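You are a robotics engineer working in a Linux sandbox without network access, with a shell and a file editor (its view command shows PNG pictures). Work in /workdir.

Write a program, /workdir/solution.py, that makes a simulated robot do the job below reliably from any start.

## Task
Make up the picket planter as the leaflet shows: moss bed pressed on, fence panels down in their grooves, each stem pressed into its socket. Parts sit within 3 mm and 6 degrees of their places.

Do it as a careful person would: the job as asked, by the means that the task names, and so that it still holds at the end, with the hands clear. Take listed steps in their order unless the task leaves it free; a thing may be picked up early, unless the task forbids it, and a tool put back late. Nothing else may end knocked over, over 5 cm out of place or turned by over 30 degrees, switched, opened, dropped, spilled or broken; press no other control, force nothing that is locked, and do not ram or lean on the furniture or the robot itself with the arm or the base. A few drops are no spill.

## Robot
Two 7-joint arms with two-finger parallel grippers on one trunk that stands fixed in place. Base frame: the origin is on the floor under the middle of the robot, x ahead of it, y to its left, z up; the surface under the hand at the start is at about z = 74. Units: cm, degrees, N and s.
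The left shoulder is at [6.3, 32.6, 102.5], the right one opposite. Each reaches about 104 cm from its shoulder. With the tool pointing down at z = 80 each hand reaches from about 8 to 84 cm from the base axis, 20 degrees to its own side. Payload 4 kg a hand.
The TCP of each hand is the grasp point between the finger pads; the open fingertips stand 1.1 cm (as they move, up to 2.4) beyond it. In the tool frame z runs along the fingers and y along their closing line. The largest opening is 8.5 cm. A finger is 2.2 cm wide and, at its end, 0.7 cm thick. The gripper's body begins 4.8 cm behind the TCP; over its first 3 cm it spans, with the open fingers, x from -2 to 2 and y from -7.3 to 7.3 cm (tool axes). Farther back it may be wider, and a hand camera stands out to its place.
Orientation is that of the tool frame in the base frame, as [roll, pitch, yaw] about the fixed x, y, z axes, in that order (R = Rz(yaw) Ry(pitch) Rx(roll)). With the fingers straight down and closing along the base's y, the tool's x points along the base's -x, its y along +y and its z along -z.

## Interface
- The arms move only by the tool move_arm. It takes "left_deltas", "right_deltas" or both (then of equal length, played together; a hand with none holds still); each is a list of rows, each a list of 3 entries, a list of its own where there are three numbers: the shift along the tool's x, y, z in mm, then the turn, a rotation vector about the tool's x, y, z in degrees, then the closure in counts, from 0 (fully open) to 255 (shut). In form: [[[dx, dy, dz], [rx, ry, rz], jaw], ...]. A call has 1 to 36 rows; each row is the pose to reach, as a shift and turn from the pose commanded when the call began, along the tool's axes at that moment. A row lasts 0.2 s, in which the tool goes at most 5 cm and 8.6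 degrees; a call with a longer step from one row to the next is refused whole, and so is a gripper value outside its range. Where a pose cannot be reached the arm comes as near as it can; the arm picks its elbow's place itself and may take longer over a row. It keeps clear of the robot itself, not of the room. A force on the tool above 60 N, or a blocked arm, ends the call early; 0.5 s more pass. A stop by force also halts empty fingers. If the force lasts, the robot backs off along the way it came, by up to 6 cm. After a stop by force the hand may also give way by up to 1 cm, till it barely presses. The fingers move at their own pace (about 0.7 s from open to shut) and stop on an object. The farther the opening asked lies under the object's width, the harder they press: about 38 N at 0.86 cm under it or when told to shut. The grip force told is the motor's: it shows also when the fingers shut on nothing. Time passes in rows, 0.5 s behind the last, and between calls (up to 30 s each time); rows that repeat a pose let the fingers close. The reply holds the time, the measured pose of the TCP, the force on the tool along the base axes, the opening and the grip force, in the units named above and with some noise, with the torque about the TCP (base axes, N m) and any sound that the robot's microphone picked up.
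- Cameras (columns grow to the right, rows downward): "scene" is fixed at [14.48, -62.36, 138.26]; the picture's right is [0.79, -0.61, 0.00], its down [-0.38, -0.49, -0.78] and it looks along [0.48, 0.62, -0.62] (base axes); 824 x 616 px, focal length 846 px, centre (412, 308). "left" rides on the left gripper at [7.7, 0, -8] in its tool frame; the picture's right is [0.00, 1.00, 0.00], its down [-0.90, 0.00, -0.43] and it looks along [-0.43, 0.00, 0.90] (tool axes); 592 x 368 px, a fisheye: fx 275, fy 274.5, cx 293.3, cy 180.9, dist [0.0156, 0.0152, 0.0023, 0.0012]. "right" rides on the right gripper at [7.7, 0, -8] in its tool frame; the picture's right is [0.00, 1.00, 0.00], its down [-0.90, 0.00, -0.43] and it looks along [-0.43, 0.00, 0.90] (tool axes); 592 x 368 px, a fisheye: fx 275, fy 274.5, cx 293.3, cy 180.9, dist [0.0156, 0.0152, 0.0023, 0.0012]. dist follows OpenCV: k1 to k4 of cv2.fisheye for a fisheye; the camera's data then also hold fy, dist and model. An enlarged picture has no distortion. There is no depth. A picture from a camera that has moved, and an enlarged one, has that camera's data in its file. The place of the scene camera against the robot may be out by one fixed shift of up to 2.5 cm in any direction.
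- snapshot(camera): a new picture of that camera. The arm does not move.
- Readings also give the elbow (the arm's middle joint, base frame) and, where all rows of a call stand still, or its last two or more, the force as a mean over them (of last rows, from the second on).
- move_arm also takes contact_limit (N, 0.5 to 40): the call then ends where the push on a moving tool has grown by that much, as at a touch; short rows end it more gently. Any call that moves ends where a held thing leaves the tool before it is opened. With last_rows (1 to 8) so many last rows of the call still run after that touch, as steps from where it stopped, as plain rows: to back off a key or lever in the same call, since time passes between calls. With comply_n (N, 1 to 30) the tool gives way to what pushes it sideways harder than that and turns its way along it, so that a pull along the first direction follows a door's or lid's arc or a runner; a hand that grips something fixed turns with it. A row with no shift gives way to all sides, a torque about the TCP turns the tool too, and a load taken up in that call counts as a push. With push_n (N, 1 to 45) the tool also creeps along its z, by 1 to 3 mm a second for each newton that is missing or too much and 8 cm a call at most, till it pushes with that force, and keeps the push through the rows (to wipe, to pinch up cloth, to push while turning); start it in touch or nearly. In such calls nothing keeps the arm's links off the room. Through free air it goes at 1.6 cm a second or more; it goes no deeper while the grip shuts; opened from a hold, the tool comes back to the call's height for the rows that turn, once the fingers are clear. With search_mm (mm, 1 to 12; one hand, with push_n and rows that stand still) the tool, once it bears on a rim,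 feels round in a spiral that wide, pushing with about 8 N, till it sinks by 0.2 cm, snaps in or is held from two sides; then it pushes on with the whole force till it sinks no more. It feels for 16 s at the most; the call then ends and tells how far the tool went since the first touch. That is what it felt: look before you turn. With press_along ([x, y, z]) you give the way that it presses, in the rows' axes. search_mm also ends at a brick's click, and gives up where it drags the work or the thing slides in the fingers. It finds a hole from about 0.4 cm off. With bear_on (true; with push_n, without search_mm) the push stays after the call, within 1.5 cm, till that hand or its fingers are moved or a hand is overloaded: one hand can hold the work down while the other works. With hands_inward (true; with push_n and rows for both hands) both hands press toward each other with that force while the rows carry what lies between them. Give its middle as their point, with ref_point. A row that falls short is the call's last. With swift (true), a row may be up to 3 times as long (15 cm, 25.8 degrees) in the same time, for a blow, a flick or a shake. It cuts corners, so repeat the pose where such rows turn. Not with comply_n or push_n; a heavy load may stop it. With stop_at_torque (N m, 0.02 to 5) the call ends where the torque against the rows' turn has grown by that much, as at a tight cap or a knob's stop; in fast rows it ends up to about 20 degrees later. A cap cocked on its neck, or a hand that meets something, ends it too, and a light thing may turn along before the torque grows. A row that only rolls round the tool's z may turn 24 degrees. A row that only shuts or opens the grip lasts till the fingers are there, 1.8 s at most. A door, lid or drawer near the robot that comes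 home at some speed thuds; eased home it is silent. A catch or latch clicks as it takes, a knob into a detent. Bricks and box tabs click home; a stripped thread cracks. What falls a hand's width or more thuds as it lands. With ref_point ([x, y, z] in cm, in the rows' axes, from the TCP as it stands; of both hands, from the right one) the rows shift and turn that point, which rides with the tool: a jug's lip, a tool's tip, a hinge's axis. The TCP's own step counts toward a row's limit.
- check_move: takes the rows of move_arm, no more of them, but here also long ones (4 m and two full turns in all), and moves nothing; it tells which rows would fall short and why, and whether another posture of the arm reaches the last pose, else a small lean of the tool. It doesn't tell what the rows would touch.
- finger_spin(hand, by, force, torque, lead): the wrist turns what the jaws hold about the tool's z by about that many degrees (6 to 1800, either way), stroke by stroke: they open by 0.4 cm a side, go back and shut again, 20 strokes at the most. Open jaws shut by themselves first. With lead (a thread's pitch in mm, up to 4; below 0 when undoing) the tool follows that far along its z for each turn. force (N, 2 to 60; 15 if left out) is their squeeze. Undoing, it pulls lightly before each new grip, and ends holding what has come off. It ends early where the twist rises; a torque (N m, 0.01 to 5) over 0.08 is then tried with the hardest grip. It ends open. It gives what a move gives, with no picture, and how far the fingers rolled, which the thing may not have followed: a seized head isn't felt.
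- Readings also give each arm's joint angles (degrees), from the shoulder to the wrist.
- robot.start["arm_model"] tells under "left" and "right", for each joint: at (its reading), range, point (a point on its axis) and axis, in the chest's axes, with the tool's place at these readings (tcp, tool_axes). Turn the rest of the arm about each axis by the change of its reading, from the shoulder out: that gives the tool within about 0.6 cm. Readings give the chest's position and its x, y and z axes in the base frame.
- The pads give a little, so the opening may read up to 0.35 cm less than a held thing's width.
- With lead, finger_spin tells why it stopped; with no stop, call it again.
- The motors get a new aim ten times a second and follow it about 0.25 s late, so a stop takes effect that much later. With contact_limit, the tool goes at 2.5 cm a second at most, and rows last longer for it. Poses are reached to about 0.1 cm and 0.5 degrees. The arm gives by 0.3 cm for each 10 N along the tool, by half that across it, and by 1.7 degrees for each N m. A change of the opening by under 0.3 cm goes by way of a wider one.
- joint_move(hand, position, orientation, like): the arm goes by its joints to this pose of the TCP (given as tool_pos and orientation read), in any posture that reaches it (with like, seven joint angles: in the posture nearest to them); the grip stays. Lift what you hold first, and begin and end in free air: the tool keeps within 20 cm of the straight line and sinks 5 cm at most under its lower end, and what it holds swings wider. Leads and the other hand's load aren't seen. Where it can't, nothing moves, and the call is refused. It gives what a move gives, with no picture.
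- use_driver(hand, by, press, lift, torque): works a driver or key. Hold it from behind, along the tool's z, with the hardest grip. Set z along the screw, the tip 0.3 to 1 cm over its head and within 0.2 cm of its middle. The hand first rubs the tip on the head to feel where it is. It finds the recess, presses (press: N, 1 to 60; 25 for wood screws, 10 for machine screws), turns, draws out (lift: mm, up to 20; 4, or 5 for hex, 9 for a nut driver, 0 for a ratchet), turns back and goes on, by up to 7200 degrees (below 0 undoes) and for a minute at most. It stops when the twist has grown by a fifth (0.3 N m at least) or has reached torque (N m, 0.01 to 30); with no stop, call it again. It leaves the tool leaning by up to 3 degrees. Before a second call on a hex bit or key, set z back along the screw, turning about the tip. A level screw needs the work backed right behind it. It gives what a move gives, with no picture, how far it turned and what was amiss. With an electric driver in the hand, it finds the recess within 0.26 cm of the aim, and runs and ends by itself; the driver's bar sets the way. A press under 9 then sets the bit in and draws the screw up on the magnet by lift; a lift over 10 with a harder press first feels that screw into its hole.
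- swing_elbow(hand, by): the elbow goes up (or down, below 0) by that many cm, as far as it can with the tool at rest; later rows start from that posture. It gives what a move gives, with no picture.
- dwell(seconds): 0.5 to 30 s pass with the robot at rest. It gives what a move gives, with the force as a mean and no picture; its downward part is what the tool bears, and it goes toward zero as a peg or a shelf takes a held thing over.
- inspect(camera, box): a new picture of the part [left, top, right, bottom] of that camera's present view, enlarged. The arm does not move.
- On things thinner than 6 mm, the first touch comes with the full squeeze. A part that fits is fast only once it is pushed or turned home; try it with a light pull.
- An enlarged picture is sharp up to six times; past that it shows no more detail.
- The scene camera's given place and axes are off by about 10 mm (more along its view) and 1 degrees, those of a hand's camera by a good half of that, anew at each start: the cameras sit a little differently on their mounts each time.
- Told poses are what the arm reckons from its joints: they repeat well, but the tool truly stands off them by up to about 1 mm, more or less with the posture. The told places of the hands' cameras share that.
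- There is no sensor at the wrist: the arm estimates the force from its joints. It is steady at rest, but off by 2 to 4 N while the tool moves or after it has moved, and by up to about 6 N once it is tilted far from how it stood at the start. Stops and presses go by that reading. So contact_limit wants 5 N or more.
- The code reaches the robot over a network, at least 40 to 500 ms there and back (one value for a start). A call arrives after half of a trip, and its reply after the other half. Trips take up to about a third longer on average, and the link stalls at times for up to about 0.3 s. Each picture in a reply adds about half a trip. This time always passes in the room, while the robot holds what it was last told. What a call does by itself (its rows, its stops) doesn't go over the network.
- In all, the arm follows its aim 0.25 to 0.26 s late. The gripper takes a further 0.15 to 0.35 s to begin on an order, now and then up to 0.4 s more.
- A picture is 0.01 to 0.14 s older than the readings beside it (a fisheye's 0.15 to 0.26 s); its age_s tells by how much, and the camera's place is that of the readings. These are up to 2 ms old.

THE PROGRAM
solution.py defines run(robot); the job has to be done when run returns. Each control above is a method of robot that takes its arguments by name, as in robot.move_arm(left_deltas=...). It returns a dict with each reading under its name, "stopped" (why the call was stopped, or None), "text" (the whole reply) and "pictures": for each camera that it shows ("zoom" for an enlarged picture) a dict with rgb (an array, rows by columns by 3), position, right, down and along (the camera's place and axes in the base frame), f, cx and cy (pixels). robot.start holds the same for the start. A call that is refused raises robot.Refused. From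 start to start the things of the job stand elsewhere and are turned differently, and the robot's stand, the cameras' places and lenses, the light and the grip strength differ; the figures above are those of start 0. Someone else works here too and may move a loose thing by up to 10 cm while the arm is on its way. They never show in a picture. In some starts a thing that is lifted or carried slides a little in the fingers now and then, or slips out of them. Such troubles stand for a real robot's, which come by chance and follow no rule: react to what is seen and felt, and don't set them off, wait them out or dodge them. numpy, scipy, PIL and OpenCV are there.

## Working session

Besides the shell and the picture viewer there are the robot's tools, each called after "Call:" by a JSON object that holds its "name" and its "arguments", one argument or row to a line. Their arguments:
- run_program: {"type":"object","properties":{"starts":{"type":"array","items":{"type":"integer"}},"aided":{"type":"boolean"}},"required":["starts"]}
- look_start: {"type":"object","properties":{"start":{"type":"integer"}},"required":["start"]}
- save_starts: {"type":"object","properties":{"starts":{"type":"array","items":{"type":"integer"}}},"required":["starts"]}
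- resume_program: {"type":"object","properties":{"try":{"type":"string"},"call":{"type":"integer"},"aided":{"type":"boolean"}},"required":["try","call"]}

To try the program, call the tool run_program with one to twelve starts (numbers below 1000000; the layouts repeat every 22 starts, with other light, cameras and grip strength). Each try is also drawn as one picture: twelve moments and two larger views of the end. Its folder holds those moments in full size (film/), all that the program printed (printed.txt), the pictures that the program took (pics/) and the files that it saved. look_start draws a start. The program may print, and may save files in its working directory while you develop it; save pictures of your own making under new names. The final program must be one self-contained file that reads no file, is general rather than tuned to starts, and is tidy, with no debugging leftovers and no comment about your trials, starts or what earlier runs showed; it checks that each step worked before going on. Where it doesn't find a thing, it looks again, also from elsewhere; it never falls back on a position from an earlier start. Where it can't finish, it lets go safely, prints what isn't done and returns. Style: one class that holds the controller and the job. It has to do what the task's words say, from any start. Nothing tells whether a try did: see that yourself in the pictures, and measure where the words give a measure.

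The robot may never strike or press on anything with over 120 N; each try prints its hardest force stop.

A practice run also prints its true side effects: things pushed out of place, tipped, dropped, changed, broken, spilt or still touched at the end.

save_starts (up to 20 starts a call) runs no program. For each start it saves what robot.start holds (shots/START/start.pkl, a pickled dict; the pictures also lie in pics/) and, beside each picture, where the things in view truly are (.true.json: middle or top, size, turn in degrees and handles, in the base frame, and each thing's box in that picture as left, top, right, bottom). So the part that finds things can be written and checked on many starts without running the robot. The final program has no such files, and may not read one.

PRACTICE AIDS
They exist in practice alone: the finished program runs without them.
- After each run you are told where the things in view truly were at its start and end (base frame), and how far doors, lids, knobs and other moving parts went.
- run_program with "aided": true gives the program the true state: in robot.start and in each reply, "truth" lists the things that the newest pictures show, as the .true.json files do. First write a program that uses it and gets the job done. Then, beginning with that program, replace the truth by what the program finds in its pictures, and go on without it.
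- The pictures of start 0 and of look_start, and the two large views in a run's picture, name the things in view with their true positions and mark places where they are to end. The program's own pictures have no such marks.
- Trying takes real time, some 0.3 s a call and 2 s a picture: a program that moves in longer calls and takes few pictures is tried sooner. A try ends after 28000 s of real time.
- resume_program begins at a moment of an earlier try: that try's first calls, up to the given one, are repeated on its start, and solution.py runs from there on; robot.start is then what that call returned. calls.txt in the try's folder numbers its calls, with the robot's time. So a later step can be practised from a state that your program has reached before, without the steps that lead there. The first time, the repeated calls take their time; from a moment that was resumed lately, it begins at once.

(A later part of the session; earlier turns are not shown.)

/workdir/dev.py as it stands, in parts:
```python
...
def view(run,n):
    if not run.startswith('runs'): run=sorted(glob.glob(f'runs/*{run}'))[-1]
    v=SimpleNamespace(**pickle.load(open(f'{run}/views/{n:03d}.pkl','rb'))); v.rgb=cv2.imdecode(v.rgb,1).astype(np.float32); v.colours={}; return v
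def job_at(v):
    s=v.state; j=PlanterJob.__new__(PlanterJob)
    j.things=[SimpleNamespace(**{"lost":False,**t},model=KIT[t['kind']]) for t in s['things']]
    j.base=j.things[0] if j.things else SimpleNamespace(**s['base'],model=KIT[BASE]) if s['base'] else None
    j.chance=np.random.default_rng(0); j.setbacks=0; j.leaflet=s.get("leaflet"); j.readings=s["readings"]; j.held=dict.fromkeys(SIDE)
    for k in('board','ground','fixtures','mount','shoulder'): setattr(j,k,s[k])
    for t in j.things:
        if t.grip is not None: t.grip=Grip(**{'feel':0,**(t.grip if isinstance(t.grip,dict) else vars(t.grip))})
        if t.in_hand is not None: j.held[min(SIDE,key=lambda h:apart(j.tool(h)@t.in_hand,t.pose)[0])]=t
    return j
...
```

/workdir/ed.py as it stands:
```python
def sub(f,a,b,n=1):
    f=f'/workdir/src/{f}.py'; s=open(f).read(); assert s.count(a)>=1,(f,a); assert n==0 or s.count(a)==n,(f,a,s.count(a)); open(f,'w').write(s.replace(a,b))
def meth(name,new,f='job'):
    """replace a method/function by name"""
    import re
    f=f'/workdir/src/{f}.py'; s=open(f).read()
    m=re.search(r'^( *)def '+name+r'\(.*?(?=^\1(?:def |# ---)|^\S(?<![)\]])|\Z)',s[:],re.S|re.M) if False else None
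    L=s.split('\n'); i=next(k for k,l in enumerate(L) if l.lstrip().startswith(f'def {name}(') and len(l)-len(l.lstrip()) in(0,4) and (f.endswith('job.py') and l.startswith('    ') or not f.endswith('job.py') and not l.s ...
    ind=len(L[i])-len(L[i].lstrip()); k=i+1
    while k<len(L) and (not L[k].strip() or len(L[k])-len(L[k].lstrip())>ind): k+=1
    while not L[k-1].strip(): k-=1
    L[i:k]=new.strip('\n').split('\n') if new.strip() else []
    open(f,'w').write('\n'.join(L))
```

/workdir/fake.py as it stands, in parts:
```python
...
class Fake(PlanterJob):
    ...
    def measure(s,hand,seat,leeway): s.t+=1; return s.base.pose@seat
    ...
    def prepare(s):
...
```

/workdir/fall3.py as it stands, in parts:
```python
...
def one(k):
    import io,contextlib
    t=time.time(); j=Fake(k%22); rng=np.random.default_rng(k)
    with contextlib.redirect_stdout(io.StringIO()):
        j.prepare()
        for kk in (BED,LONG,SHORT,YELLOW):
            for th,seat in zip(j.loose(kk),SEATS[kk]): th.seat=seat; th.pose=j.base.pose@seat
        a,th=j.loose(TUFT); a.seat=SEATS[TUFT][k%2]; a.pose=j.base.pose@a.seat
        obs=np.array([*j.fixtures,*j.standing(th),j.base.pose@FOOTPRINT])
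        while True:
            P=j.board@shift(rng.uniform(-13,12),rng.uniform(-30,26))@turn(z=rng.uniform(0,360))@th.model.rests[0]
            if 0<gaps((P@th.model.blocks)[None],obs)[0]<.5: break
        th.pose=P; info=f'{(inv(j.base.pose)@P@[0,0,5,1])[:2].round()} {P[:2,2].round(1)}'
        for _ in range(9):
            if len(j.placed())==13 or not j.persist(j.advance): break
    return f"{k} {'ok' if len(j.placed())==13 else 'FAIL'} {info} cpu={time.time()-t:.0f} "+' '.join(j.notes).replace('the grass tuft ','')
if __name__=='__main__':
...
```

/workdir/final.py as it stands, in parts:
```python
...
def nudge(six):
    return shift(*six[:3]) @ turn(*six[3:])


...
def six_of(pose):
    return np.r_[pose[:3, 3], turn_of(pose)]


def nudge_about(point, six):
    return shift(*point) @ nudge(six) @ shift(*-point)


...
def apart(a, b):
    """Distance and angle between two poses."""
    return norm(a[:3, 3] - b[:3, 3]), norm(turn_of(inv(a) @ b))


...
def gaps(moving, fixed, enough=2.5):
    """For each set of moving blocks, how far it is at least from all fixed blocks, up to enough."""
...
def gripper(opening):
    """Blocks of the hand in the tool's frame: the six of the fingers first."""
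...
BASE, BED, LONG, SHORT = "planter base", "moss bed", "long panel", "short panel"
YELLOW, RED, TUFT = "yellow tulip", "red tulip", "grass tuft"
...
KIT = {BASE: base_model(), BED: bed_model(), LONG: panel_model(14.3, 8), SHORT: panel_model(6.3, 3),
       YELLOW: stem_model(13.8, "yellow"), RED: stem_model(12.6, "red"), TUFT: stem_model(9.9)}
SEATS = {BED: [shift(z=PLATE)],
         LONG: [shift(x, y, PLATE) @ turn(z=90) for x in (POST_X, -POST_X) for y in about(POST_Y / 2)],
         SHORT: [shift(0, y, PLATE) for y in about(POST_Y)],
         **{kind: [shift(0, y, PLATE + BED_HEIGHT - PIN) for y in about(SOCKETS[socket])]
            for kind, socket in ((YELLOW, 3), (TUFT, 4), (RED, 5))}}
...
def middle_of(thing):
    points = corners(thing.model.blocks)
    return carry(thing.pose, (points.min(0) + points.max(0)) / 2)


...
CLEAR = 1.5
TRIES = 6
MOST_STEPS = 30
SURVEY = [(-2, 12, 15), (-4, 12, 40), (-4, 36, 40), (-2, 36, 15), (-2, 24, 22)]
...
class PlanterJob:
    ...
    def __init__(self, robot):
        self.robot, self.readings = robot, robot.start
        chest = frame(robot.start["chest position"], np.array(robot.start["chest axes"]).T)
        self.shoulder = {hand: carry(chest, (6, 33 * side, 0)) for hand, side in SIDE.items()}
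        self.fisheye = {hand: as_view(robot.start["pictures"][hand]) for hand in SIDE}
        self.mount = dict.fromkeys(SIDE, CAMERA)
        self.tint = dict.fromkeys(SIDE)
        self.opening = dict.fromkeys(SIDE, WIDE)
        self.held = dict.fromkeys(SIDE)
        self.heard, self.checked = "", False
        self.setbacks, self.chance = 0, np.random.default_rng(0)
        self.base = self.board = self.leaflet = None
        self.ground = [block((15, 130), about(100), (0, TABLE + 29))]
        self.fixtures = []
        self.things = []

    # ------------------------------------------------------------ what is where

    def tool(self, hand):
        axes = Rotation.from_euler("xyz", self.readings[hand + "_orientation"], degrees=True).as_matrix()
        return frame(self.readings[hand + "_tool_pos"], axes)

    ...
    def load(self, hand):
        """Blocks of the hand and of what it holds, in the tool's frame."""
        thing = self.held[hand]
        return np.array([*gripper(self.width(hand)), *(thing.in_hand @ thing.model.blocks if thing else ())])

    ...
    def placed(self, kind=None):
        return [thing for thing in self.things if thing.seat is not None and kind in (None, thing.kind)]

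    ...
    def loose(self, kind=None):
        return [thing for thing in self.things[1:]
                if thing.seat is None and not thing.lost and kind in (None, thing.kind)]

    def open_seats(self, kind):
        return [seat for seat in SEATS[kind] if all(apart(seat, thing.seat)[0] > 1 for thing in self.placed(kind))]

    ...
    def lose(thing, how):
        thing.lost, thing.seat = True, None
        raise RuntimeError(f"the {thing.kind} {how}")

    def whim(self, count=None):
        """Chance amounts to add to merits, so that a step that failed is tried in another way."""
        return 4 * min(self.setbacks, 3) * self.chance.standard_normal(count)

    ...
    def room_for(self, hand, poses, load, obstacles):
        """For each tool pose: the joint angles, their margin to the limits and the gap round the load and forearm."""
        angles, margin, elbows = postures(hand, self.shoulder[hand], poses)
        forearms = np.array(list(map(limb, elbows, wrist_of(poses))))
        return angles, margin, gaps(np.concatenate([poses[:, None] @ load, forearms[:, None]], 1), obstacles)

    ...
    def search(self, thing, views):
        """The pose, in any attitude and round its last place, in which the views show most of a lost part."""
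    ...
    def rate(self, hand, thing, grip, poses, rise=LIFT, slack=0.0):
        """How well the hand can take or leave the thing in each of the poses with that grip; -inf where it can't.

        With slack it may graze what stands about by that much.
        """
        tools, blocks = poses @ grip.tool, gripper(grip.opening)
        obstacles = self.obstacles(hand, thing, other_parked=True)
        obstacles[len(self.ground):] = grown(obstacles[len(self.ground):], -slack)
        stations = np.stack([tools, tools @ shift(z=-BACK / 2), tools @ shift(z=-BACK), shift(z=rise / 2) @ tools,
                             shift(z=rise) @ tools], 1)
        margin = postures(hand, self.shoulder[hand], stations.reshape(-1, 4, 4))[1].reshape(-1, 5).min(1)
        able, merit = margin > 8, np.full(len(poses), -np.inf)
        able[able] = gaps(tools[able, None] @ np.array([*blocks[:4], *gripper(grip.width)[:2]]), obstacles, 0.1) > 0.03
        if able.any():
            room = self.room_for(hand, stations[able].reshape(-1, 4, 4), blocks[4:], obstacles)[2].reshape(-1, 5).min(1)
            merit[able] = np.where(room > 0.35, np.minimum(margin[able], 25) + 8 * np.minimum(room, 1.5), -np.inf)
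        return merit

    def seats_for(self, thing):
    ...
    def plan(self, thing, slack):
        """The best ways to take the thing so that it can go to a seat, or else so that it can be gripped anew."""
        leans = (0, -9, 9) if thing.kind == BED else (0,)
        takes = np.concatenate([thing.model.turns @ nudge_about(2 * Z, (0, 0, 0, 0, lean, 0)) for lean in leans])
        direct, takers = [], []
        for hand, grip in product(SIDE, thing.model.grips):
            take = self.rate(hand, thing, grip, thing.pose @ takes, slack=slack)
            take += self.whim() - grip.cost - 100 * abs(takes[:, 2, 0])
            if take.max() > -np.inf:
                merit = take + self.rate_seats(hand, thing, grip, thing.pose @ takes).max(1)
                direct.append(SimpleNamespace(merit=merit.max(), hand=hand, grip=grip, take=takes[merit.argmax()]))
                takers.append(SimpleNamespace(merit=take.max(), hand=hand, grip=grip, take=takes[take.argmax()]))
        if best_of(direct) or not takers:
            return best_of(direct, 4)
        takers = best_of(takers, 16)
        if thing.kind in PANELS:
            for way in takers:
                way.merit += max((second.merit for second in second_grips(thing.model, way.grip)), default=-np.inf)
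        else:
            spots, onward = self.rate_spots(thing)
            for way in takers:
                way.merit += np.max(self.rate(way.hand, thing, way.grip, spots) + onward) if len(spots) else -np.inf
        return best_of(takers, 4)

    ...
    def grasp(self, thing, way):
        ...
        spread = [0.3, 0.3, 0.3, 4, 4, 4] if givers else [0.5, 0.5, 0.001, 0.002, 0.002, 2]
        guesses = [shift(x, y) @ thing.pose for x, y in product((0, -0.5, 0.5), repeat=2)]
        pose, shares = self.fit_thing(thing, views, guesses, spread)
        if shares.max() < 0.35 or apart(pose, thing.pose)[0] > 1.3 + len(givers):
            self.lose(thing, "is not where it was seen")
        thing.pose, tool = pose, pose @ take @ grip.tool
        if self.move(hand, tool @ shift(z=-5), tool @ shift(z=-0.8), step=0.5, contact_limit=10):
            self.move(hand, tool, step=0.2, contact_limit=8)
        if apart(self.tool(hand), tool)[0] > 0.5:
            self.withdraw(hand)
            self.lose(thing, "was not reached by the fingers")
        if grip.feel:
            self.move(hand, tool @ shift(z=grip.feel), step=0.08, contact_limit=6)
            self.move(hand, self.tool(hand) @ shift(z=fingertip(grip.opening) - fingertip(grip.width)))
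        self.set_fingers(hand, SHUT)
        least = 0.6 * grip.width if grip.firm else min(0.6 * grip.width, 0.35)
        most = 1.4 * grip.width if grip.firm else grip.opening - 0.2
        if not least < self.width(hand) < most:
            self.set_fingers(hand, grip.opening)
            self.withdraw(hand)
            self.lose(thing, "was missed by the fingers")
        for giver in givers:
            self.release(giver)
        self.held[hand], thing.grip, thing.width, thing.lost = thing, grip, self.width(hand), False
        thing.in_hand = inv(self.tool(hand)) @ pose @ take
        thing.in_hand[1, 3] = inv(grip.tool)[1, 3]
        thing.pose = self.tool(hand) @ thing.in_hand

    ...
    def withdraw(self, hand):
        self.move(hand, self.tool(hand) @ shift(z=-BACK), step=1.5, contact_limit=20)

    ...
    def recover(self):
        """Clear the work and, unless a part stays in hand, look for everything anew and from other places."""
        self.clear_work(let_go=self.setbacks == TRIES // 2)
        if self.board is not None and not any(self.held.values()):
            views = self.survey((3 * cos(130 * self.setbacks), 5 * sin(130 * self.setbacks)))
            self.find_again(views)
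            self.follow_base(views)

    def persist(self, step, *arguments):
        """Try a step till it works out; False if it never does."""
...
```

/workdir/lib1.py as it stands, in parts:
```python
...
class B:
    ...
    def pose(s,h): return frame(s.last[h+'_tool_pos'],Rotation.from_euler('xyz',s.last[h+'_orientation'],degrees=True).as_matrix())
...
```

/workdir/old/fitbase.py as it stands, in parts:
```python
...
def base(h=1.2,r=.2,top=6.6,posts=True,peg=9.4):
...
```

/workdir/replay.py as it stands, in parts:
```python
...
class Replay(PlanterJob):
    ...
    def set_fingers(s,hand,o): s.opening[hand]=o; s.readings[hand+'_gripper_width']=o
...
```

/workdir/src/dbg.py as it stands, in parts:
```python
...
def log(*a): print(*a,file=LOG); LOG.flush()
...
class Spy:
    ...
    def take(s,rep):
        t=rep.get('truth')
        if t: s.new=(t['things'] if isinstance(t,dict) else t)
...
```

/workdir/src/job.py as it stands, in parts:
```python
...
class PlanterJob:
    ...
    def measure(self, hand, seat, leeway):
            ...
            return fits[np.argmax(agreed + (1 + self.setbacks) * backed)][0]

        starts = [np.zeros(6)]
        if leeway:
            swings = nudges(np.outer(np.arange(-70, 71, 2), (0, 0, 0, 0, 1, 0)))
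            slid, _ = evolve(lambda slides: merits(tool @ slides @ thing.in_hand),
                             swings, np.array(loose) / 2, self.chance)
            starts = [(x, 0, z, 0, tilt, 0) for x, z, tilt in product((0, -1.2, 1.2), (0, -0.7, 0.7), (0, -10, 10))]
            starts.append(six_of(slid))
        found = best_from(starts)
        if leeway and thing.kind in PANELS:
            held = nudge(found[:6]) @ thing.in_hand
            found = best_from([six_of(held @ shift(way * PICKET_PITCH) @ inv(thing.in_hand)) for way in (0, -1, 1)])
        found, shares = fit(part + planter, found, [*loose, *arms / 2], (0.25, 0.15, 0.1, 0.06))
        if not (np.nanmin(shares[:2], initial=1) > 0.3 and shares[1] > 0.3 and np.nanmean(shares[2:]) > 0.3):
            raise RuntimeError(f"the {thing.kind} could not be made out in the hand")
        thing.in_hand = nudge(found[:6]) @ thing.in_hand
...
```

View /workdir/v/a.png

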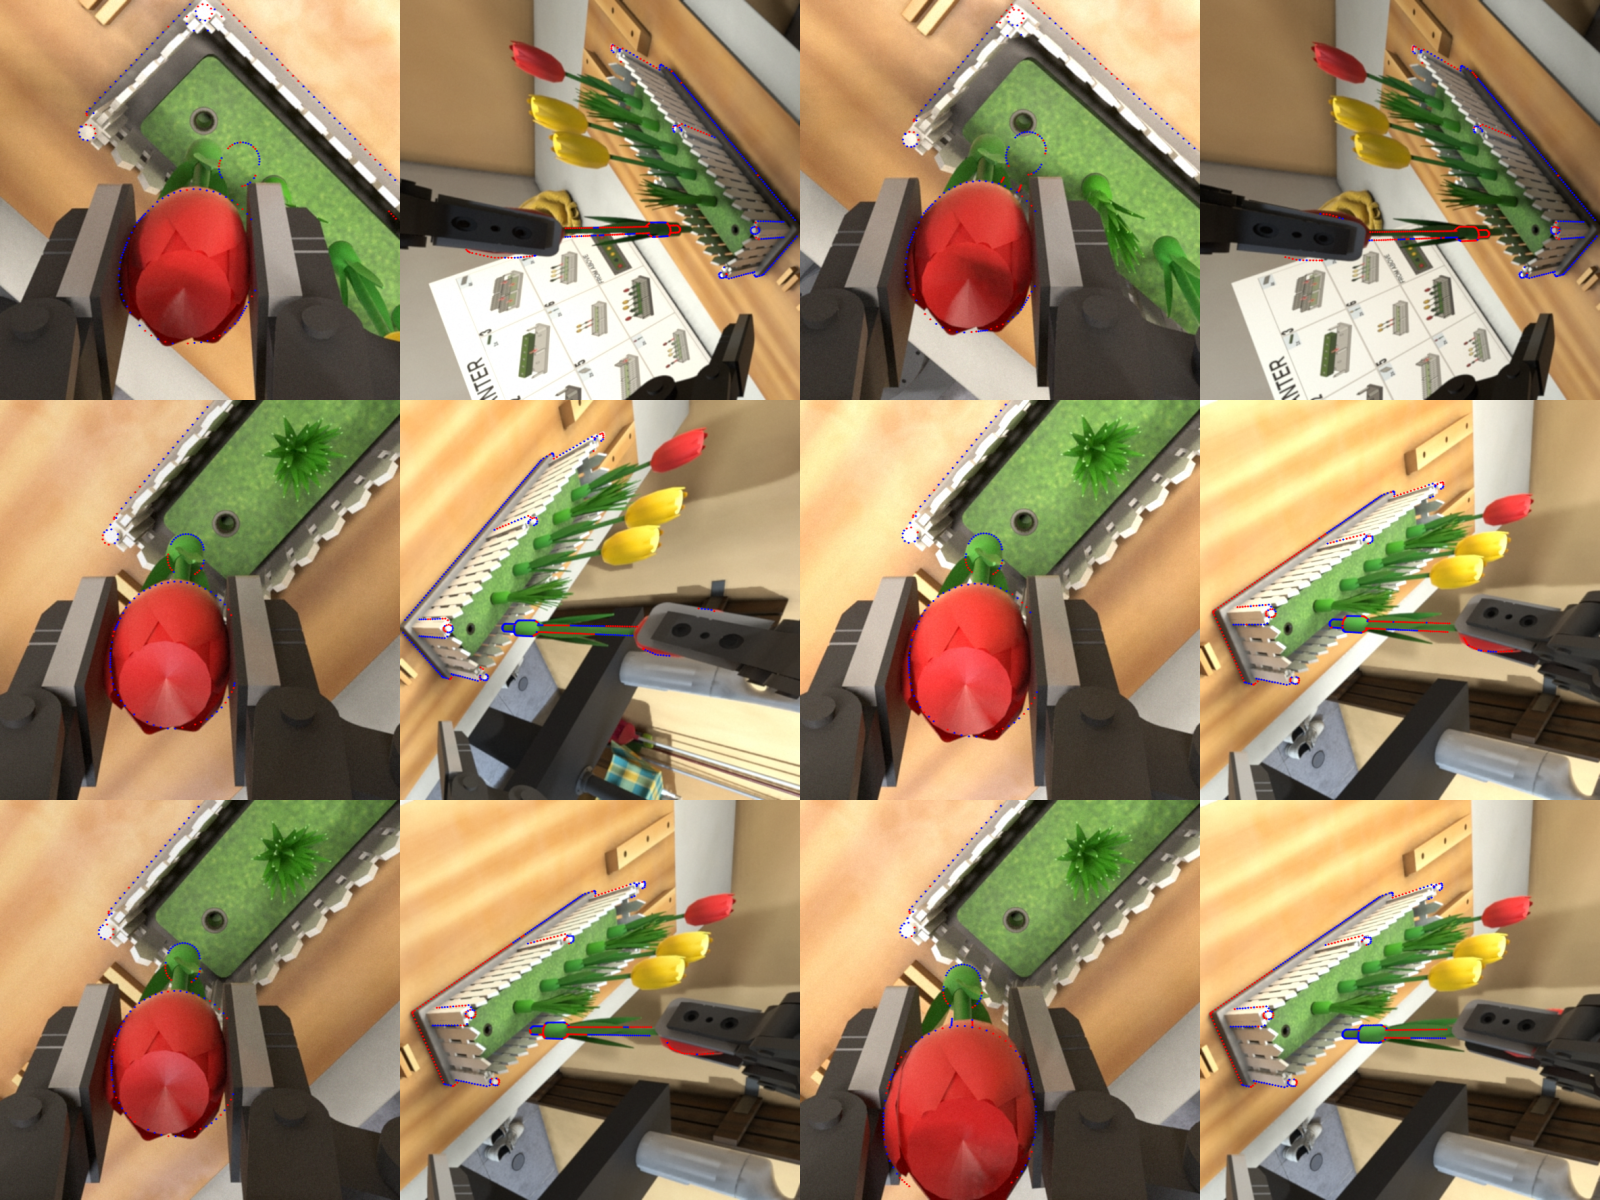

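```bash
cd /workdir; cat > t23.py <<'E'
from dev import *
import re
R=[]
for f in sorted(glob.glob('runs/02*/log.txt')+glob.glob('runs/01[5-9]*/log.txt')):
    run=os.path.dirname(f); L=open(f).read().split('\n')
    for i,l in enumerate(L):
        if l.startswith('=='): kind=l[3:].split(' call')[0]
        if l.startswith('  pick'): first=True; w=re.search(r' w (\S+)',l)[1]
        if l.startswith('  meas') and ('tulip' in kind or 'tuft' in kind):
            a=re.findall(r'\[(.*?)\]',l); n=[int(x) for x in a[0].split(',')]; sh=np.array(a[1].split(),float); p=np.array(a[2].split(),float)
            if not os.path.exists(f'{run}/views/{n[0]:03d}.pkl'): continue
            d=pickle.load(open(f'{run}/views/{n[0]:03d}.pkl','rb')); t=[t for t in d['state']['things'] if t['in_hand'] is not None][0]
            h=nudge(p)@t['in_hand']; nxt=' '.join(L[i+1:i+7]); nxt=nxt.split('meas')[0]
            R.append((run[5:],n,t['kind'],w,first,np.degrees(np.arcsin(h[1,2])),sh[:2],p,'snap' in nxt,(re.findall(r'true d=\[.*?\] yaw \S+ tilt \d+',L[i+1])+[''])[0])); first=False
pickle.dump(R,open('SM.pkl','wb'))
for w in('2.52','1.27'):
    a=np.array([r[5] for r in R if r[3]==w and r[8]]); print(w,len(a),'lean of fits that snapped: std',a.std().round(2),'max',np.sort(abs(a))[-5:])
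for r in R:
    if abs(r[5])>2.2: print(*r[:5],round(r[5],1),*r[6:])
E
OMP_NUM_THREADS=1 python t23.py
```

```text
2.52 120 lean of fits that snapped: std 0.41 max [0.72 0.77 0.89 0.92 1.27]
1.27 64 lean of fits that snapped: std 0.72 max [1.3  1.42 1.86 1.91 2.17]
015_start62 [74, 75] grass tuft 1.27 False 3.4 [0.88 0.56] [ 0.03  0.01  0.09  2.68 -0.16 -1.84] False true d=[ 0.03 -0.04  0.01] yaw 36.0 tilt 0
015_start62 [97, 98] red tulip 2.52 False 2.4 [0.78 0.38] [-0.02 -0.01 -0.02  0.17 -0.78  0.05] False true d=[-0.01  0.04  0.02] yaw -89.0 tilt 1
016_start68 [80, 81] red tulip 2.52 False 2.8 [0.84 0.33] [ 0.66  0.15 -0.62  0.75 -4.29  1.01] False true d=[ 0.62  0.54 -0.96] yaw -90.0 tilt 10
016_start68 [82, 83] red tulip 2.52 False 3.6 [0.9  0.34] [-0.03 -0.03 -0.    1.03 -0.05 -0.06] False true d=[ 0.81  0.48 -0.91] yaw -88.0 tilt 15
016_start68 [84, 85] red tulip 2.52 False 5.7 [0.61 0.47] [-0.03 -0.05 -0.49  1.61 -7.37  1.22] False true d=[1.9  1.31 0.29] yaw -95.0 tilt 25
016_start68 [86, 87] red tulip 2.52 False 5.0 [0.68 0.31] [ 0.66 -0.02 -1.08 -0.56  1.11 -0.29] False true d=[ 1.87  1.25 -0.75] yaw -93.0 tilt 33
016_start68 [88, 89] red tulip 2.52 False 4.7 [0.63 0.37] [-0.01 -0.    0.01 -0.03 -0.59 -0.57] False true d=[ 1.95  1.27 -0.77] yaw -93.0 tilt 32
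016_start68 [90, 91] red tulip 2.52 False 5.6 [0.62 0.43] [ 0.18 -0.   -0.57  0.64 -0.5   0.77] False true d=[ 2.66 -1.24  0.15] yaw -148.0 tilt 47
016_start68 [92, 93] red tulip 2.52 False 3.4 [0.7  0.35] [-0.17  0.04  0.32 -1.42 -0.1  -1.83] False true d=[ 2.66 -1.1   0.51] yaw -148.0 tilt 47
016_start68 [94, 95] red tulip 2.52 False 3.0 [0.67 0.29] [ 0.   -0.04  0.    0.07  0.46 -0.77] False 
016_start68 [96, 97] red tulip 2.52 False 2.8 [0.65 0.36] [ 0.16 -0.02  0.22  0.07 10.98 -1.3 ] False true d=[ 1.92 -0.96  0.58] yaw -148.0 tilt 48
016_start68 [98, 99] red tulip 2.52 False 7.4 [0.71 0.27] [ 0.06 -0.1  -0.02  4.05  1.52  2.29] False 
020_start79 [79, 80] grass tuft 1.27 True 7.3 [0.61 0.4 ] [ 0.91 -0.01  1.23  5.76 21.99 -4.36] False 
020_start79 [81, 82] grass tuft 1.27 False 6.2 [0.59 0.3 ] [  0.03  -0.03  -0.79  -0.39 -13.9    1.11] False 
021_start81 [200, 201] grass tuft 1.27 True -4.0 [0.44 0.48] [ 0.97 -0.21  2.17  0.15 32.89  4.96] False 
```

```bash
cd /workdir; cat t17.py; cat > t24.py <<'E'
from dev import *
import dev
from multiprocessing import Pool
R=[r for r in pickle.load(open('SM.pkl','rb')) if r[8] and r[0][:3]>='020']
def one(a):
    k,amp,play=a; run,n,kind,w,first,lean,sh,p,*_=R[k]; rng=np.random.default_rng(k)
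    V=[view('runs/'+run,m) for m in n]; j=job_at(V[1]); hand=V[0].hand; t=j.held[hand]
    for kk in(YELLOW,RED,TUFT): KIT[kk].play=play
    good=j.tool(hand)@nudge(p)@t.in_hand
    t.in_hand=nudge(amp*rng.normal(0,(.5,.03,.5,.3,7,.3)))@t.in_hand; t.pose=j.tool(hand)@t.in_hand
    seat=min(j.open_seats(kind),key=lambda s:apart(j.base.pose@s,good)[0])
    j.look=lambda *a:V.pop(0)
    try: j.measure(hand,seat,True)
    except RuntimeError: return -1
    return norm((t.pose-good)[:2,3])
if __name__=='__main__':
  with Pool(2) as P:
    for play in eval(sys.argv[1]):
      for amp in eval(sys.argv[2]):
        e=np.array(P.map(one,[(k,amp,play) for k in range(len(R))]))
        print(play,amp,len(e),'refused',(e<0).sum(),'wrong>.15',(e>.15).sum(),'>.3',(e>.3).sum(),[(k,R[k][3],round(e[k],1)) for k in np.flatnonzero((e>.15)|(e<0))],flush=True)
E
export OMP_NUM_THREADS=1; time timeout 570 python t24.py '[(0.5,0.1,0.5,2,6,2),(0.5,0.1,0.5,.6,6,.6)]' '[1]' | sed 's/np.int64//g; s/np.float64//g'
```

```text
from t9 import *
def one(c):
    run,a,b=c; V=[view(run,a),view(run,b)]; j=job_at(V[0]); hand=V[0].hand; thing=j.held[hand]
    if thing is None or thing.kind not in PANELS: return
    T=true_of(V[1],thing)
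    if T is None: return
    if j.leaflet is None: j.leaflet=shift(200)
    seat=min((s@t for s in SEATS[thing.kind] for t in thing.model.turns),key=lambda s:np.dot(apart(j.base.pose@s,thing.pose),(1,.02)))
    it=iter(V); j.look=lambda *a:next(it); p0=thing.pose; m=''
    try: j.measure(hand,seat,True)
    except RuntimeError as e: m=str(e)
    return c,np.round(apart(p0,thing.pose),1),norm(T['centre']-middle_of(thing)),abs(np.degrees(np.arccos(min(1,thing.pose[2,2])))-T['tilt']),m
if __name__=='__main__':
    R=[r for r in Pool(2).imap(one,cases()) if r]; print(len(R))
    for r in R:
        if r[2]>.5 or r[3]>3 or r[4] or r[1][0]>.5: print('BAD' if r[2]>.5 or r[3]>3 else 'ok ',r)
(0.5, 0.1, 0.5, 2, 6, 2) 1 120 refused 1 wrong>.15 4 >.3 4 [((19), '2.52', (1.5)), ((53), '2.52', (0.9)), ((61), '2.52', (0.4)), ((91), '2.52', (1.4)), ((95), '2.52', (-1.0))]
(0.5, 0.1, 0.5, 0.6, 6, 0.6) 1 120 refused 1 wrong>.15 1 >.3 0 [((95), '2.52', (-1.0)), ((117), '1.27', (0.2))]
real	2m11.546s
user	4m19.115s
sys	0m0.884s
```

```bash
cd /workdir; export OMP_NUM_THREADS=1; time timeout 575 python t24.py '[(0.5,0.1,0.5,2,6,2),(0.5,0.1,0.5,.6,6,.6),(0.5,0.07,0.5,.35,6,.35)]' '[0,2.2]' | sed 's/np.int64//g; s/np.float64//g'
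```

```text
(0.5, 0.1, 0.5, 2, 6, 2) 0 120 refused 0 wrong>.15 0 >.3 0 []
(0.5, 0.1, 0.5, 2, 6, 2) 2.2 120 refused 29 wrong>.15 23 >.3 19 [((2), '1.27', (-1.0)), ((3), '1.27', (0.8)), ((4), '2.52', (-1.0)), ((6), '2.52', (1.4)), ((8), '1.27', (-1.0)), ((12), '2.52', (-1.0)), ((13), '2.52', (-1.0)), ((14), '1.27', (1.0)), ((16), '2.52', (-1.0)), ((17), '2.52', (-1.0)), ((18), '2.52', (-1.0)), ((20), '1.27', (-1.0)), ((21), '1.27', (1.3)), ((22), '2.52', (-1.0)), ((27), '1.27', (0.3)), ((33), '1.27', (0.7)), ((35), '2.52', (-1.0)), ((41), '2.52', (-1.0)), ((42), '2.52', (-1.0)), ((43), '2.52', (-1.0)), ((45), '1.27', (0.2)), ((47), '1.27', (-1.0)), ((50), '1.27', (2.6)), ((53), '2.52', (1.0)), ((56), '1.27', (-1.0)), ((57), '1.27', (0.8)), ((61), '2.52', (-1.0)), ((63), '1.27', (3.4)), ((64), '2.52', (-1.0)), ((66), '2.52', (-1.0)), ((67), '2.52', (-1.0)), ((68), '1.27', (-1.0)), ((69), '1.27', (0.8)), ((70), '2.52', (-1.0)), ((72), '2.52', (-1.0)), ((77), '2.52', (0.8)), ((79), '2.52', (-1.0)), ((82), '2.52', (0.2)), ((83), '2.52', (0.3)), ((84), '2.52', (-1.0)), ((92), '1.27', (0.8)), ((93), '1.27', (0.3)), ((95), '2.52', (0.4)), ((96), '2.52', (0.6)), ((97), '2.52', (-1.0)), ((99), '1.27', (0.4)), ((105), '1.27', (0.6)), ((107), '2.52', (-1.0)), ((108), '2.52', (0.6)), ((110), '1.27', (0.5)), ((113), '2.52', (-1.0)), ((117), '1.27', (-1.0))]
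(0.5, 0.1, 0.5, 0.6, 6, 0.6) 0 120 refused 1 wrong>.15 0 >.3 0 [((29), '2.52', (-1.0))]
(0.5, 0.1, 0.5, 0.6, 6, 0.6) 2.2 120 refused 22 wrong>.15 23 >.3 21 [((2), '1.27', (4.7)), ((3), '1.27', (0.8)), ((4), '2.52', (-1.0)), ((8), '1.27', (-1.0)), ((12), '2.52', (-1.0)), ((13), '2.52', (-1.0)), ((14), '1.27', (1.6)), ((16), '2.52', (-1.0)), ((17), '2.52', (-1.0)), ((18), '2.52', (-1.0)), ((20), '1.27', (0.8)), ((21), '1.27', (0.8)), ((22), '2.52', (-1.0)), ((27), '1.27', (0.4)), ((33), '1.27', (0.8)), ((34), '2.52', (0.3)), ((35), '2.52', (-1.0)), ((41), '2.52', (-1.0)), ((42), '2.52', (-1.0)), ((43), '2.52', (-1.0)), ((45), '1.27', (0.2)), ((47), '1.27', (0.4)), ((50), '1.27', (2.7)), ((56), '1.27', (1.3)), ((57), '1.27', (0.7)), ((61), '2.52', (5.5)), ((63), '1.27', (2.6)), ((64), '2.52', (-1.0)), ((66), '2.52', (-1.0)), ((67), '2.52', (-1.0)), ((68), '1.27', (2.6)), ((69), '1.27', (0.8)), ((70), '2.52', (-1.0)), ((72), '2.52', (-1.0)), ((77), '2.52', (0.4)), ((79), '2.52', (-1.0)), ((92), '1.27', (1.2)), ((93), '1.27', (0.3)), ((99), '1.27', (0.7)), ((105), '1.27', (0.6)), ((107), '2.52', (-1.0)), ((108), '2.52', (0.6)), ((110), '1.27', (-1.0)), ((113), '2.52', (-1.0)), ((117), '1.27', (-1.0))]
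(0.5, 0.07, 0.5, 0.35, 6, 0.35) 0 120 refused 2 wrong>.15 0 >.3 0 [((29), '2.52', (-1.0)), ((59), '2.52', (-1.0))]
(0.5, 0.07, 0.5, 0.35, 6, 0.35) 2.2 120 refused 21 wrong>.15 19 >.3 18 [((2), '1.27', (4.7)), ((3), '1.27', (0.8)), ((4), '2.52', (-1.0)), ((8), '1.27', (-1.0)), ((12), '2.52', (-1.0)), ((13), '2.52', (-1.0)), ((14), '1.27', (1.6)), ((16), '2.52', (-1.0)), ((17), '2.52', (-1.0)), ((18), '2.52', (-1.0)), ((20), '1.27', (0.8)), ((21), '1.27', (0.8)), ((22), '2.52', (-1.0)), ((35), '2.52', (-1.0)), ((42), '2.52', (-1.0)), ((43), '2.52', (-1.0)), ((44), '2.52', (0.5)), ((47), '1.27', (0.4)), ((50), '1.27', (1.0)), ((56), '1.27', (1.4)), ((57), '1.27', (0.7)), ((61), '2.52', (-1.0)), ((63), '1.27', (3.2)), ((64), '2.52', (-1.0)), ((66), '2.52', (-1.0)), ((67), '2.52', (-1.0)), ((68), '1.27', (2.6)), ((69), '1.27', (0.8)), ((70), '2.52', (-1.0)), ((72), '2.52', (-1.0)), ((77), '2.52', (0.9)), ((79), '2.52', (-1.0)), ((92), '1.27', (0.4)), ((93), '1.27', (0.3)), ((99), '1.27', (0.9)), ((105), '1.27', (0.6)), ((107), '2.52', (-1.0)), ((108), '2.52', (0.6)), ((110), '1.27', (-1.0)), ((117), '1.27', (-1.0))]
real	7m6.011s
user	13m25.079s
sys	0m11.571s
```

```bash
cd /workdir; md5sum final.py solution.py old/final_v1.py; grep -n "ROUND_PLAY" src/*.py; pgrep -fa python | head
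```

```text
82db48575dc86c3f14fe8a1acad4d82b  final.py
a24c37c7fe1c1aca948c956f715ca99b  solution.py
82db48575dc86c3f14fe8a1acad4d82b  old/final_v1.py
src/parts.py:14:FLAT_PLAY, ROUND_PLAY = (0.5, 0.05, 0.5, 0.1, 6, 0.5), (0.5, 0.1, 0.5, 2, 6, 2)
src/parts.py:126:                           grips=grips, play=ROUND_PLAY, entry=1.7, snaps=True)
```

```bash
cd /workdir; python - <<'E'
from ed import *
sub('parts',"(0.5, 0.1, 0.5, 2, 6, 2)","(0.5, 0.1, 0.5, 0.6, 6, 0.6)")
E
cat > t25.py <<'E'
from dev import *
import dev
from multiprocessing import Pool
R=[r for r in pickle.load(open('SM.pkl','rb')) if r[8] and r[0][:3]>='020']
BAD=[2,3,4,8,12,13,14,16,17,18,20,21,22,27,33,35,41,42,43,47,50,56,57,61,63,64,66,67,68,69,70,72,77,79,92,99,105,107,108,110,113,117]
SRC=open('src/job.py').read()
VAR={'base':[], 'oracle':[("starts.append(six_of(slid))","starts=[*starts,six_of(slid),ORACLE]")],
 'rand':[("starts.append(six_of(slid))","starts=[*starts,six_of(slid),*self.chance.normal(0,(1.2,0,1.2,0,18,0),(40,6))]")]}
def one(a):
    k,amp,var=a; run,n,kind,w,first,lean,sh,p,*_=R[k]; rng=np.random.default_rng(k); s=SRC
    for x,y in VAR[var]: assert x in s; s=s.replace(x,y)
    exec(s,vars(dev))
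    V=[view('runs/'+run,m) for m in n]; j=job_at(V[1]); hand=V[0].hand; t=j.held[hand]
    good=j.tool(hand)@nudge(p)@t.in_hand; sl=amp*rng.normal(0,(.5,.03,.5,.3,7,.3))*(1,.4,1,.4,1,.4)
    t.in_hand=nudge(sl)@t.in_hand; t.pose=j.tool(hand)@t.in_hand; dev.ORACLE=six_of(inv(j.tool(hand))@good@inv(t.in_hand))
    seat=min(j.open_seats(kind),key=lambda s:apart(j.base.pose@s,good)[0])
    j.look=lambda *a:V.pop(0)
    try: j.measure(hand,seat,True)
    except RuntimeError as e: return -2 if 'turned' in str(e) and norm((t.pose-good)[:2,3])<.4 else -1
    return norm((t.pose-good)[:2,3])
if __name__=='__main__':
  with Pool(2) as P:
    for var in sys.argv[1].split(','):
        t=time.time(); e=np.array(P.map(one,[(k,2.2,var) for k in BAD]))
        print(var,len(e),'turned(right)',(e==-2).sum(),'refused',(e==-1).sum(),'>.3',(e>.3).sum(),[(BAD[k],R[BAD[k]][3],round(float(e[k]),1)) for k in np.flatnonzero((e>.3)|(e==-1))],round(time.time()-t),flush=True)
E
export OMP_NUM_THREADS=1; timeout 575 python t25.py base,oracle,rand
```

```text
base 42 turned(right) 20 refused 6 >.3 14 [(2, '1.27', 2.4), (3, '1.27', 0.4), (14, '1.27', 1.0), (20, '1.27', 0.8), (21, '1.27', 2.7), (33, '1.27', 0.8), (50, '1.27', 1.3), (56, '1.27', 0.7), (57, '1.27', 0.8), (61, '2.52', -1.0), (63, '1.27', 2.5), (68, '1.27', -1.0), (69, '1.27', -1.0), (77, '2.52', -1.0), (92, '1.27', 0.8), (99, '1.27', 0.9), (105, '1.27', 0.8), (108, '2.52', 0.6), (110, '1.27', -1.0), (117, '1.27', -1.0)] 31
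oracle 42 turned(right) 27 refused 0 >.3 0 [] 31
rand 42 turned(right) 23 refused 2 >.3 10 [(3, '1.27', 0.9), (20, '1.27', 0.8), (47, '1.27', -1.0), (50, '1.27', 1.3), (56, '1.27', 0.7), (57, '1.27', 0.8), (63, '1.27', 2.5), (68, '1.27', -1.0), (69, '1.27', 1.7), (77, '2.52', 0.7), (105, '1.27', 0.8), (108, '2.52', 0.6)] 64
```

```bash
cd /workdir; cat > t26.py <<'E'
import glob,re,os
import numpy as np
n=0
for f in sorted(glob.glob('runs/02*/log.txt')+glob.glob('runs/01[3-9]*/log.txt')):
    L=open(f).read().split('\n'); first=False
    for i,l in enumerate(L):
        if l.startswith('=='): kind=l[3:].split(' call')[0]
        if l.startswith('  pick'): first=True; w=re.search(r' w (\S+)',l)[1]
        if l.startswith('  meas') and first:
            first=False; n+=1; a=re.findall(r'\[(.*?)\]',l); p=np.array(a[2].split(),float)
            if max(abs(p[0]),abs(p[2]))>.6 or abs(p[4])>5: print(f[5:-8],kind,w,p[[0,2,4]],a[1][:10],(re.findall(r'true d=\[.*?\]',L[i+1])+[''])[0])
print(n)
E
python t26.py
```

```text
015_start56 grass tuft 1.27 [ 0.73 -0.07 -9.05] 0.7  0.52  true d=[ 0.63 -0.02  0.13]
016_start63 long panel 0.32 [-0.01  0.67  0.73] 0.86 0.84  true d=[ 0.04 -0.04 -0.09]
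016_start68 red tulip 2.52 [  0.29  -0.19 -10.11] 0.76 0.41  true d=[ 0.62  0.47 -0.25]
019_start51 long panel 0.32 [-0.88 -0.01  0.07] 0.73 0.68  true d=[ 0.    1.67 -0.19]
019_start64 long panel 0.32 [-0.93  0.22  0.  ] 0.92 0.45  true d=[ 0.   -0.09 -0.22]
019_start74 long panel 0.32 [ 0.2  -0.71  0.09] 0.86 0.67  true d=[-0.2  -0.14 -0.96]
020_start77 short panel 0.32 [ -2.25   0.45 -71.79] 0.81 0.25  
020_start79 grass tuft 1.27 [ 0.91  1.23 21.99] 0.61 0.4   
020_start81 long panel 0.32 [-0.08  0.65  0.01] 0.82 0.88  true d=[ 0.01  0.07 -0.07]
021_start81 long panel 0.32 [-0.08  0.65 -0.01] 0.8  0.87  true d=[-0.    0.1  -0.08]
021_start81 grass tuft 1.27 [ 0.97  2.17 32.89] 0.44 0.48  
022_start90 long panel 0.32 [-1.43 -0.12 -0.18] 0.72 0.65  true d=[ 0.03 -1.45 -0.22]
022_start91 long panel 0.32 [ 0.15  0.63 -0.38] 0.93 0.77  true d=[-0.01  0.03 -0.15]
493
```

```bash
cd /workdir; python - <<'E'
from ed import *
sub('job',"            starts.append(six_of(slid))\n","            starts += [six_of(slid), *self.chance.normal(0, (1.2, 0, 1.2, 0, 18, 0), (30, 6))]\n")
sub('job',"""        able[able] = gaps(tools[able, None] @ np.array([*blocks[:4], *gripper(grip.width)[:2]]), obstacles, 0.1) > 0.03
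        if able.any():
            room = self.room_for(hand, stations[able].reshape(-1, 4, 4), blocks[4:], obstacles)[2].reshape(-1, 5).min(1)
            merit[able] = np.where(room > 0.35, np.minimum(margin[able], 25) + 8 * np.minimum(room, 1.5), -np.inf)
        return merit
""","""        fingers = np.array([*blocks[:4], *gripper(grip.width)[:2]])
        graze = np.zeros(len(poses))
        graze[able] = slack + 0.1 - gaps(tools[able, None] @ fingers, obstacles, slack + 0.1)
        able &= graze < slack + 0.07
        if able.any():
            room = self.room_for(hand, stations[able].reshape(-1, 4, 4), blocks[4:], obstacles)[2].reshape(-1, 5).min(1)
            merit[able] = np.where(room > 0.35, np.minimum(margin[able], 25) + 8 * np.minimum(room, 1.5), -np.inf)
        return merit - 100 * graze

    def missed_before(self, tools):
        \"\"\"Which of the tool poses are like one in which the fingers have failed to get hold.\"\"\"
        known = np.array(self.misses).reshape(-1, 1, 4, 4)
        return ((norm((known - tools)[..., :3, 3], axis=-1) < 1.5) & (norm((known - tools)[..., :3, 2], axis=-1) < 0.5)).any(0)
""")
sub('job',"""            take += self.whim() - grip.cost - 100 * abs(takes[:, 2, 0])
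""","""            take += self.whim() - grip.cost - 100 * abs(takes[:, 2, 0])
            take[self.missed_before(thing.pose @ takes @ grip.tool)] -= np.inf if slack else 25
""")
sub('job',"""        if apart(self.tool(hand), tool)[0] > 0.5:
            self.withdraw(hand)
""","""        if apart(self.tool(hand), tool)[0] > 0.5:
            self.misses.append(tool)
            self.withdraw(hand)
""")
sub('job',"""            self.set_fingers(hand, grip.opening)
            self.withdraw(hand)
            self.lose(thing, "was missed by the fingers")
""","""            self.misses.append(tool)
            self.set_fingers(hand, grip.opening)
            self.withdraw(hand)
            self.lose(thing, "was missed by the fingers")
""")
sub('job',"""        self.things = []

""","""        self.things, self.misses = [], []

""")
sub('job',"TRIES = 6\n","TRIES = 9\n")
sub('job',"let_go=self.setbacks == TRIES // 2","let_go=self.setbacks % 3 == 0")
E
sed -i 's/j.chance=np.random.default_rng(0); j.setbacks=0;/j.chance=np.random.default_rng(0); j.setbacks=0; j.misses=[];/' dev.py
cat > fall4.py <<'E'
from fake import *
def one(k):
    import io,contextlib
    t=time.time(); j=Fake(9,seed=k); rng=np.random.default_rng(k)
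    with contextlib.redirect_stdout(io.StringIO()):
        j.prepare()
        for kk in (BED,LONG,SHORT,YELLOW):
            for th,seat in zip(j.loose(kk),SEATS[kk]): th.seat=seat; th.pose=j.base.pose@seat
        th=min(j.loose(TUFT),key=lambda t:t.pose[0,3]); f=rng.uniform(-.2,1)*(k%2)
        th.pose=nudge_about(middle_of(th),(.4*f+rng.normal(0,.2),-1.5*f+rng.normal(0,.2),0,0,0,-15*f+rng.normal(0,1.5)))@th.pose
        for _ in range(9):
            if len(j.placed())==13 or not j.persist(j.advance): break
    return f"{k} {'ok' if len(j.placed())==13 else 'FAIL'} f={f:.1f} cpu={time.time()-t:.0f} "+' '.join(j.notes).replace('the grass tuft ','')
if __name__=='__main__':
    from multiprocessing import Pool
    for l in Pool(2).imap(one,eval(sys.argv[1])): print(l[:220],flush=True)
E
export OMP_NUM_THREADS=1; time timeout 570 python fall4.py 'range(20)' | sed 's/no grass tuft can be taken/none/g'
```

```text
0 FAIL f=0.0 cpu=53 gR108* gL56(8,0) gL66!-0.2,-0.0 [X] gR47!-0.1,0.1 [X] rR122(8,0) [none] [none] rR113(10,0) [none] [none] [no gra
1 FAIL f=0.4 cpu=53 gR108* gL56(8,0) gL57!-0.3,-0.0 [X] gR39!-0.4,-0.5 [X] rR122(8,0) [none] [none] rR113(10,0) [none] [none] [no gr
2 ok f=0.0 cpu=19 gR108* gL56(8,0) gR76* gR56(8,0) rR114(10,0) rR114(9,0)
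3 ok f=-0.1 cpu=18 gR108* gL56(8,0) gR89* gR56(8,0) rR114(10,0) rR114(9,0)
4 ok f=0.0 cpu=17 gR108* gL56(8,0) gR67* gR56(8,0) rR114(10,0) rR114(9,0)
5 ok f=0.8 cpu=18 gR108* gL56(8,0) gR69* gR56(8,0) rR114(10,0) rR114(9,0)
6 ok f=0.0 cpu=19 gR108* gL56(8,0) gR66* gR56(8,0) rR114(10,0) rR114(9,0)
7 FAIL f=0.6 cpu=55 gR108* gL56(8,0) gR44!-0.2,-0.4 [X] gL44!-0.4,0.0 [X] rR126(10,0) [none] [none] rR127(10,0) [none] [none] [no gr
8 ok f=0.0 cpu=19 gR108* gL56(8,0) gR77* gR56(8,0) rR114(10,0) rR114(9,0)
9 FAIL f=0.8 cpu=51 gR108* gL56(8,0) gR42!-0.3,-0.4 [X] gL42!-0.3,-0.0 [X] rR126(10,0) [none] [none] rR127(10,0) [none] [none] [no g
10 ok f=0.0 cpu=18 gR108* gL56(8,0) gR76* gR56(8,0) rR114(10,0) rR114(9,0)
11 FAIL f=-0.0 cpu=52 gR108* gL56(8,0) gR71!-0.1,-0.0 [X] [none] rR122(8,0) [none] [none] rR113(10,0) [none] [no grass tuft can be t
12 ok f=0.0 cpu=17 gR108* gL56(8,0) gR68* gR56(8,0) rR114(10,0) rR114(9,0)
13 ok f=0.8 cpu=16 gR78* gR56(8,0) gR108* gL56(8,0) rR114(10,0) rR114(9,0)
14 ok f=0.0 cpu=17 gR108* gL56(8,0) gR63* gR56(8,0) rR114(10,0) rR114(9,0)
15 FAIL f=0.6 cpu=52 gR108* gL56(8,0) gL40!-0.3,-0.0 [X] gR36!-0.3,-0.4 [X] rR126(10,0) [none] [none] rR127(10,0) [none] [none] [no 
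16 ok f=0.0 cpu=17 gR108* gL56(8,0) gR68* gR56(8,0) rR114(10,0) rR114(9,0)
17 FAIL f=0.8 cpu=61 gR108* gL56(8,0) gR44!-0.2,-0.3 [X] gL42!-0.4,-0.0 [X] rR126(10,0) [none] [none] rR127(10,0) [none] [none] [no 
18 ok f=0.0 cpu=18 gR108* gL56(8,0) gR89* gR56(8,0) rR114(10,0) rR114(9,0)
19 FAIL f=0.3 cpu=52 gR108* gL56(8,0) gL65!-0.3,-0.0 [X] [none] rR122(8,0) [none] [none] rR113(10,0) [none] [no grass tuft can be ta
real	5m36.341s
user	10m28.467s
sys	0m6.424s
```

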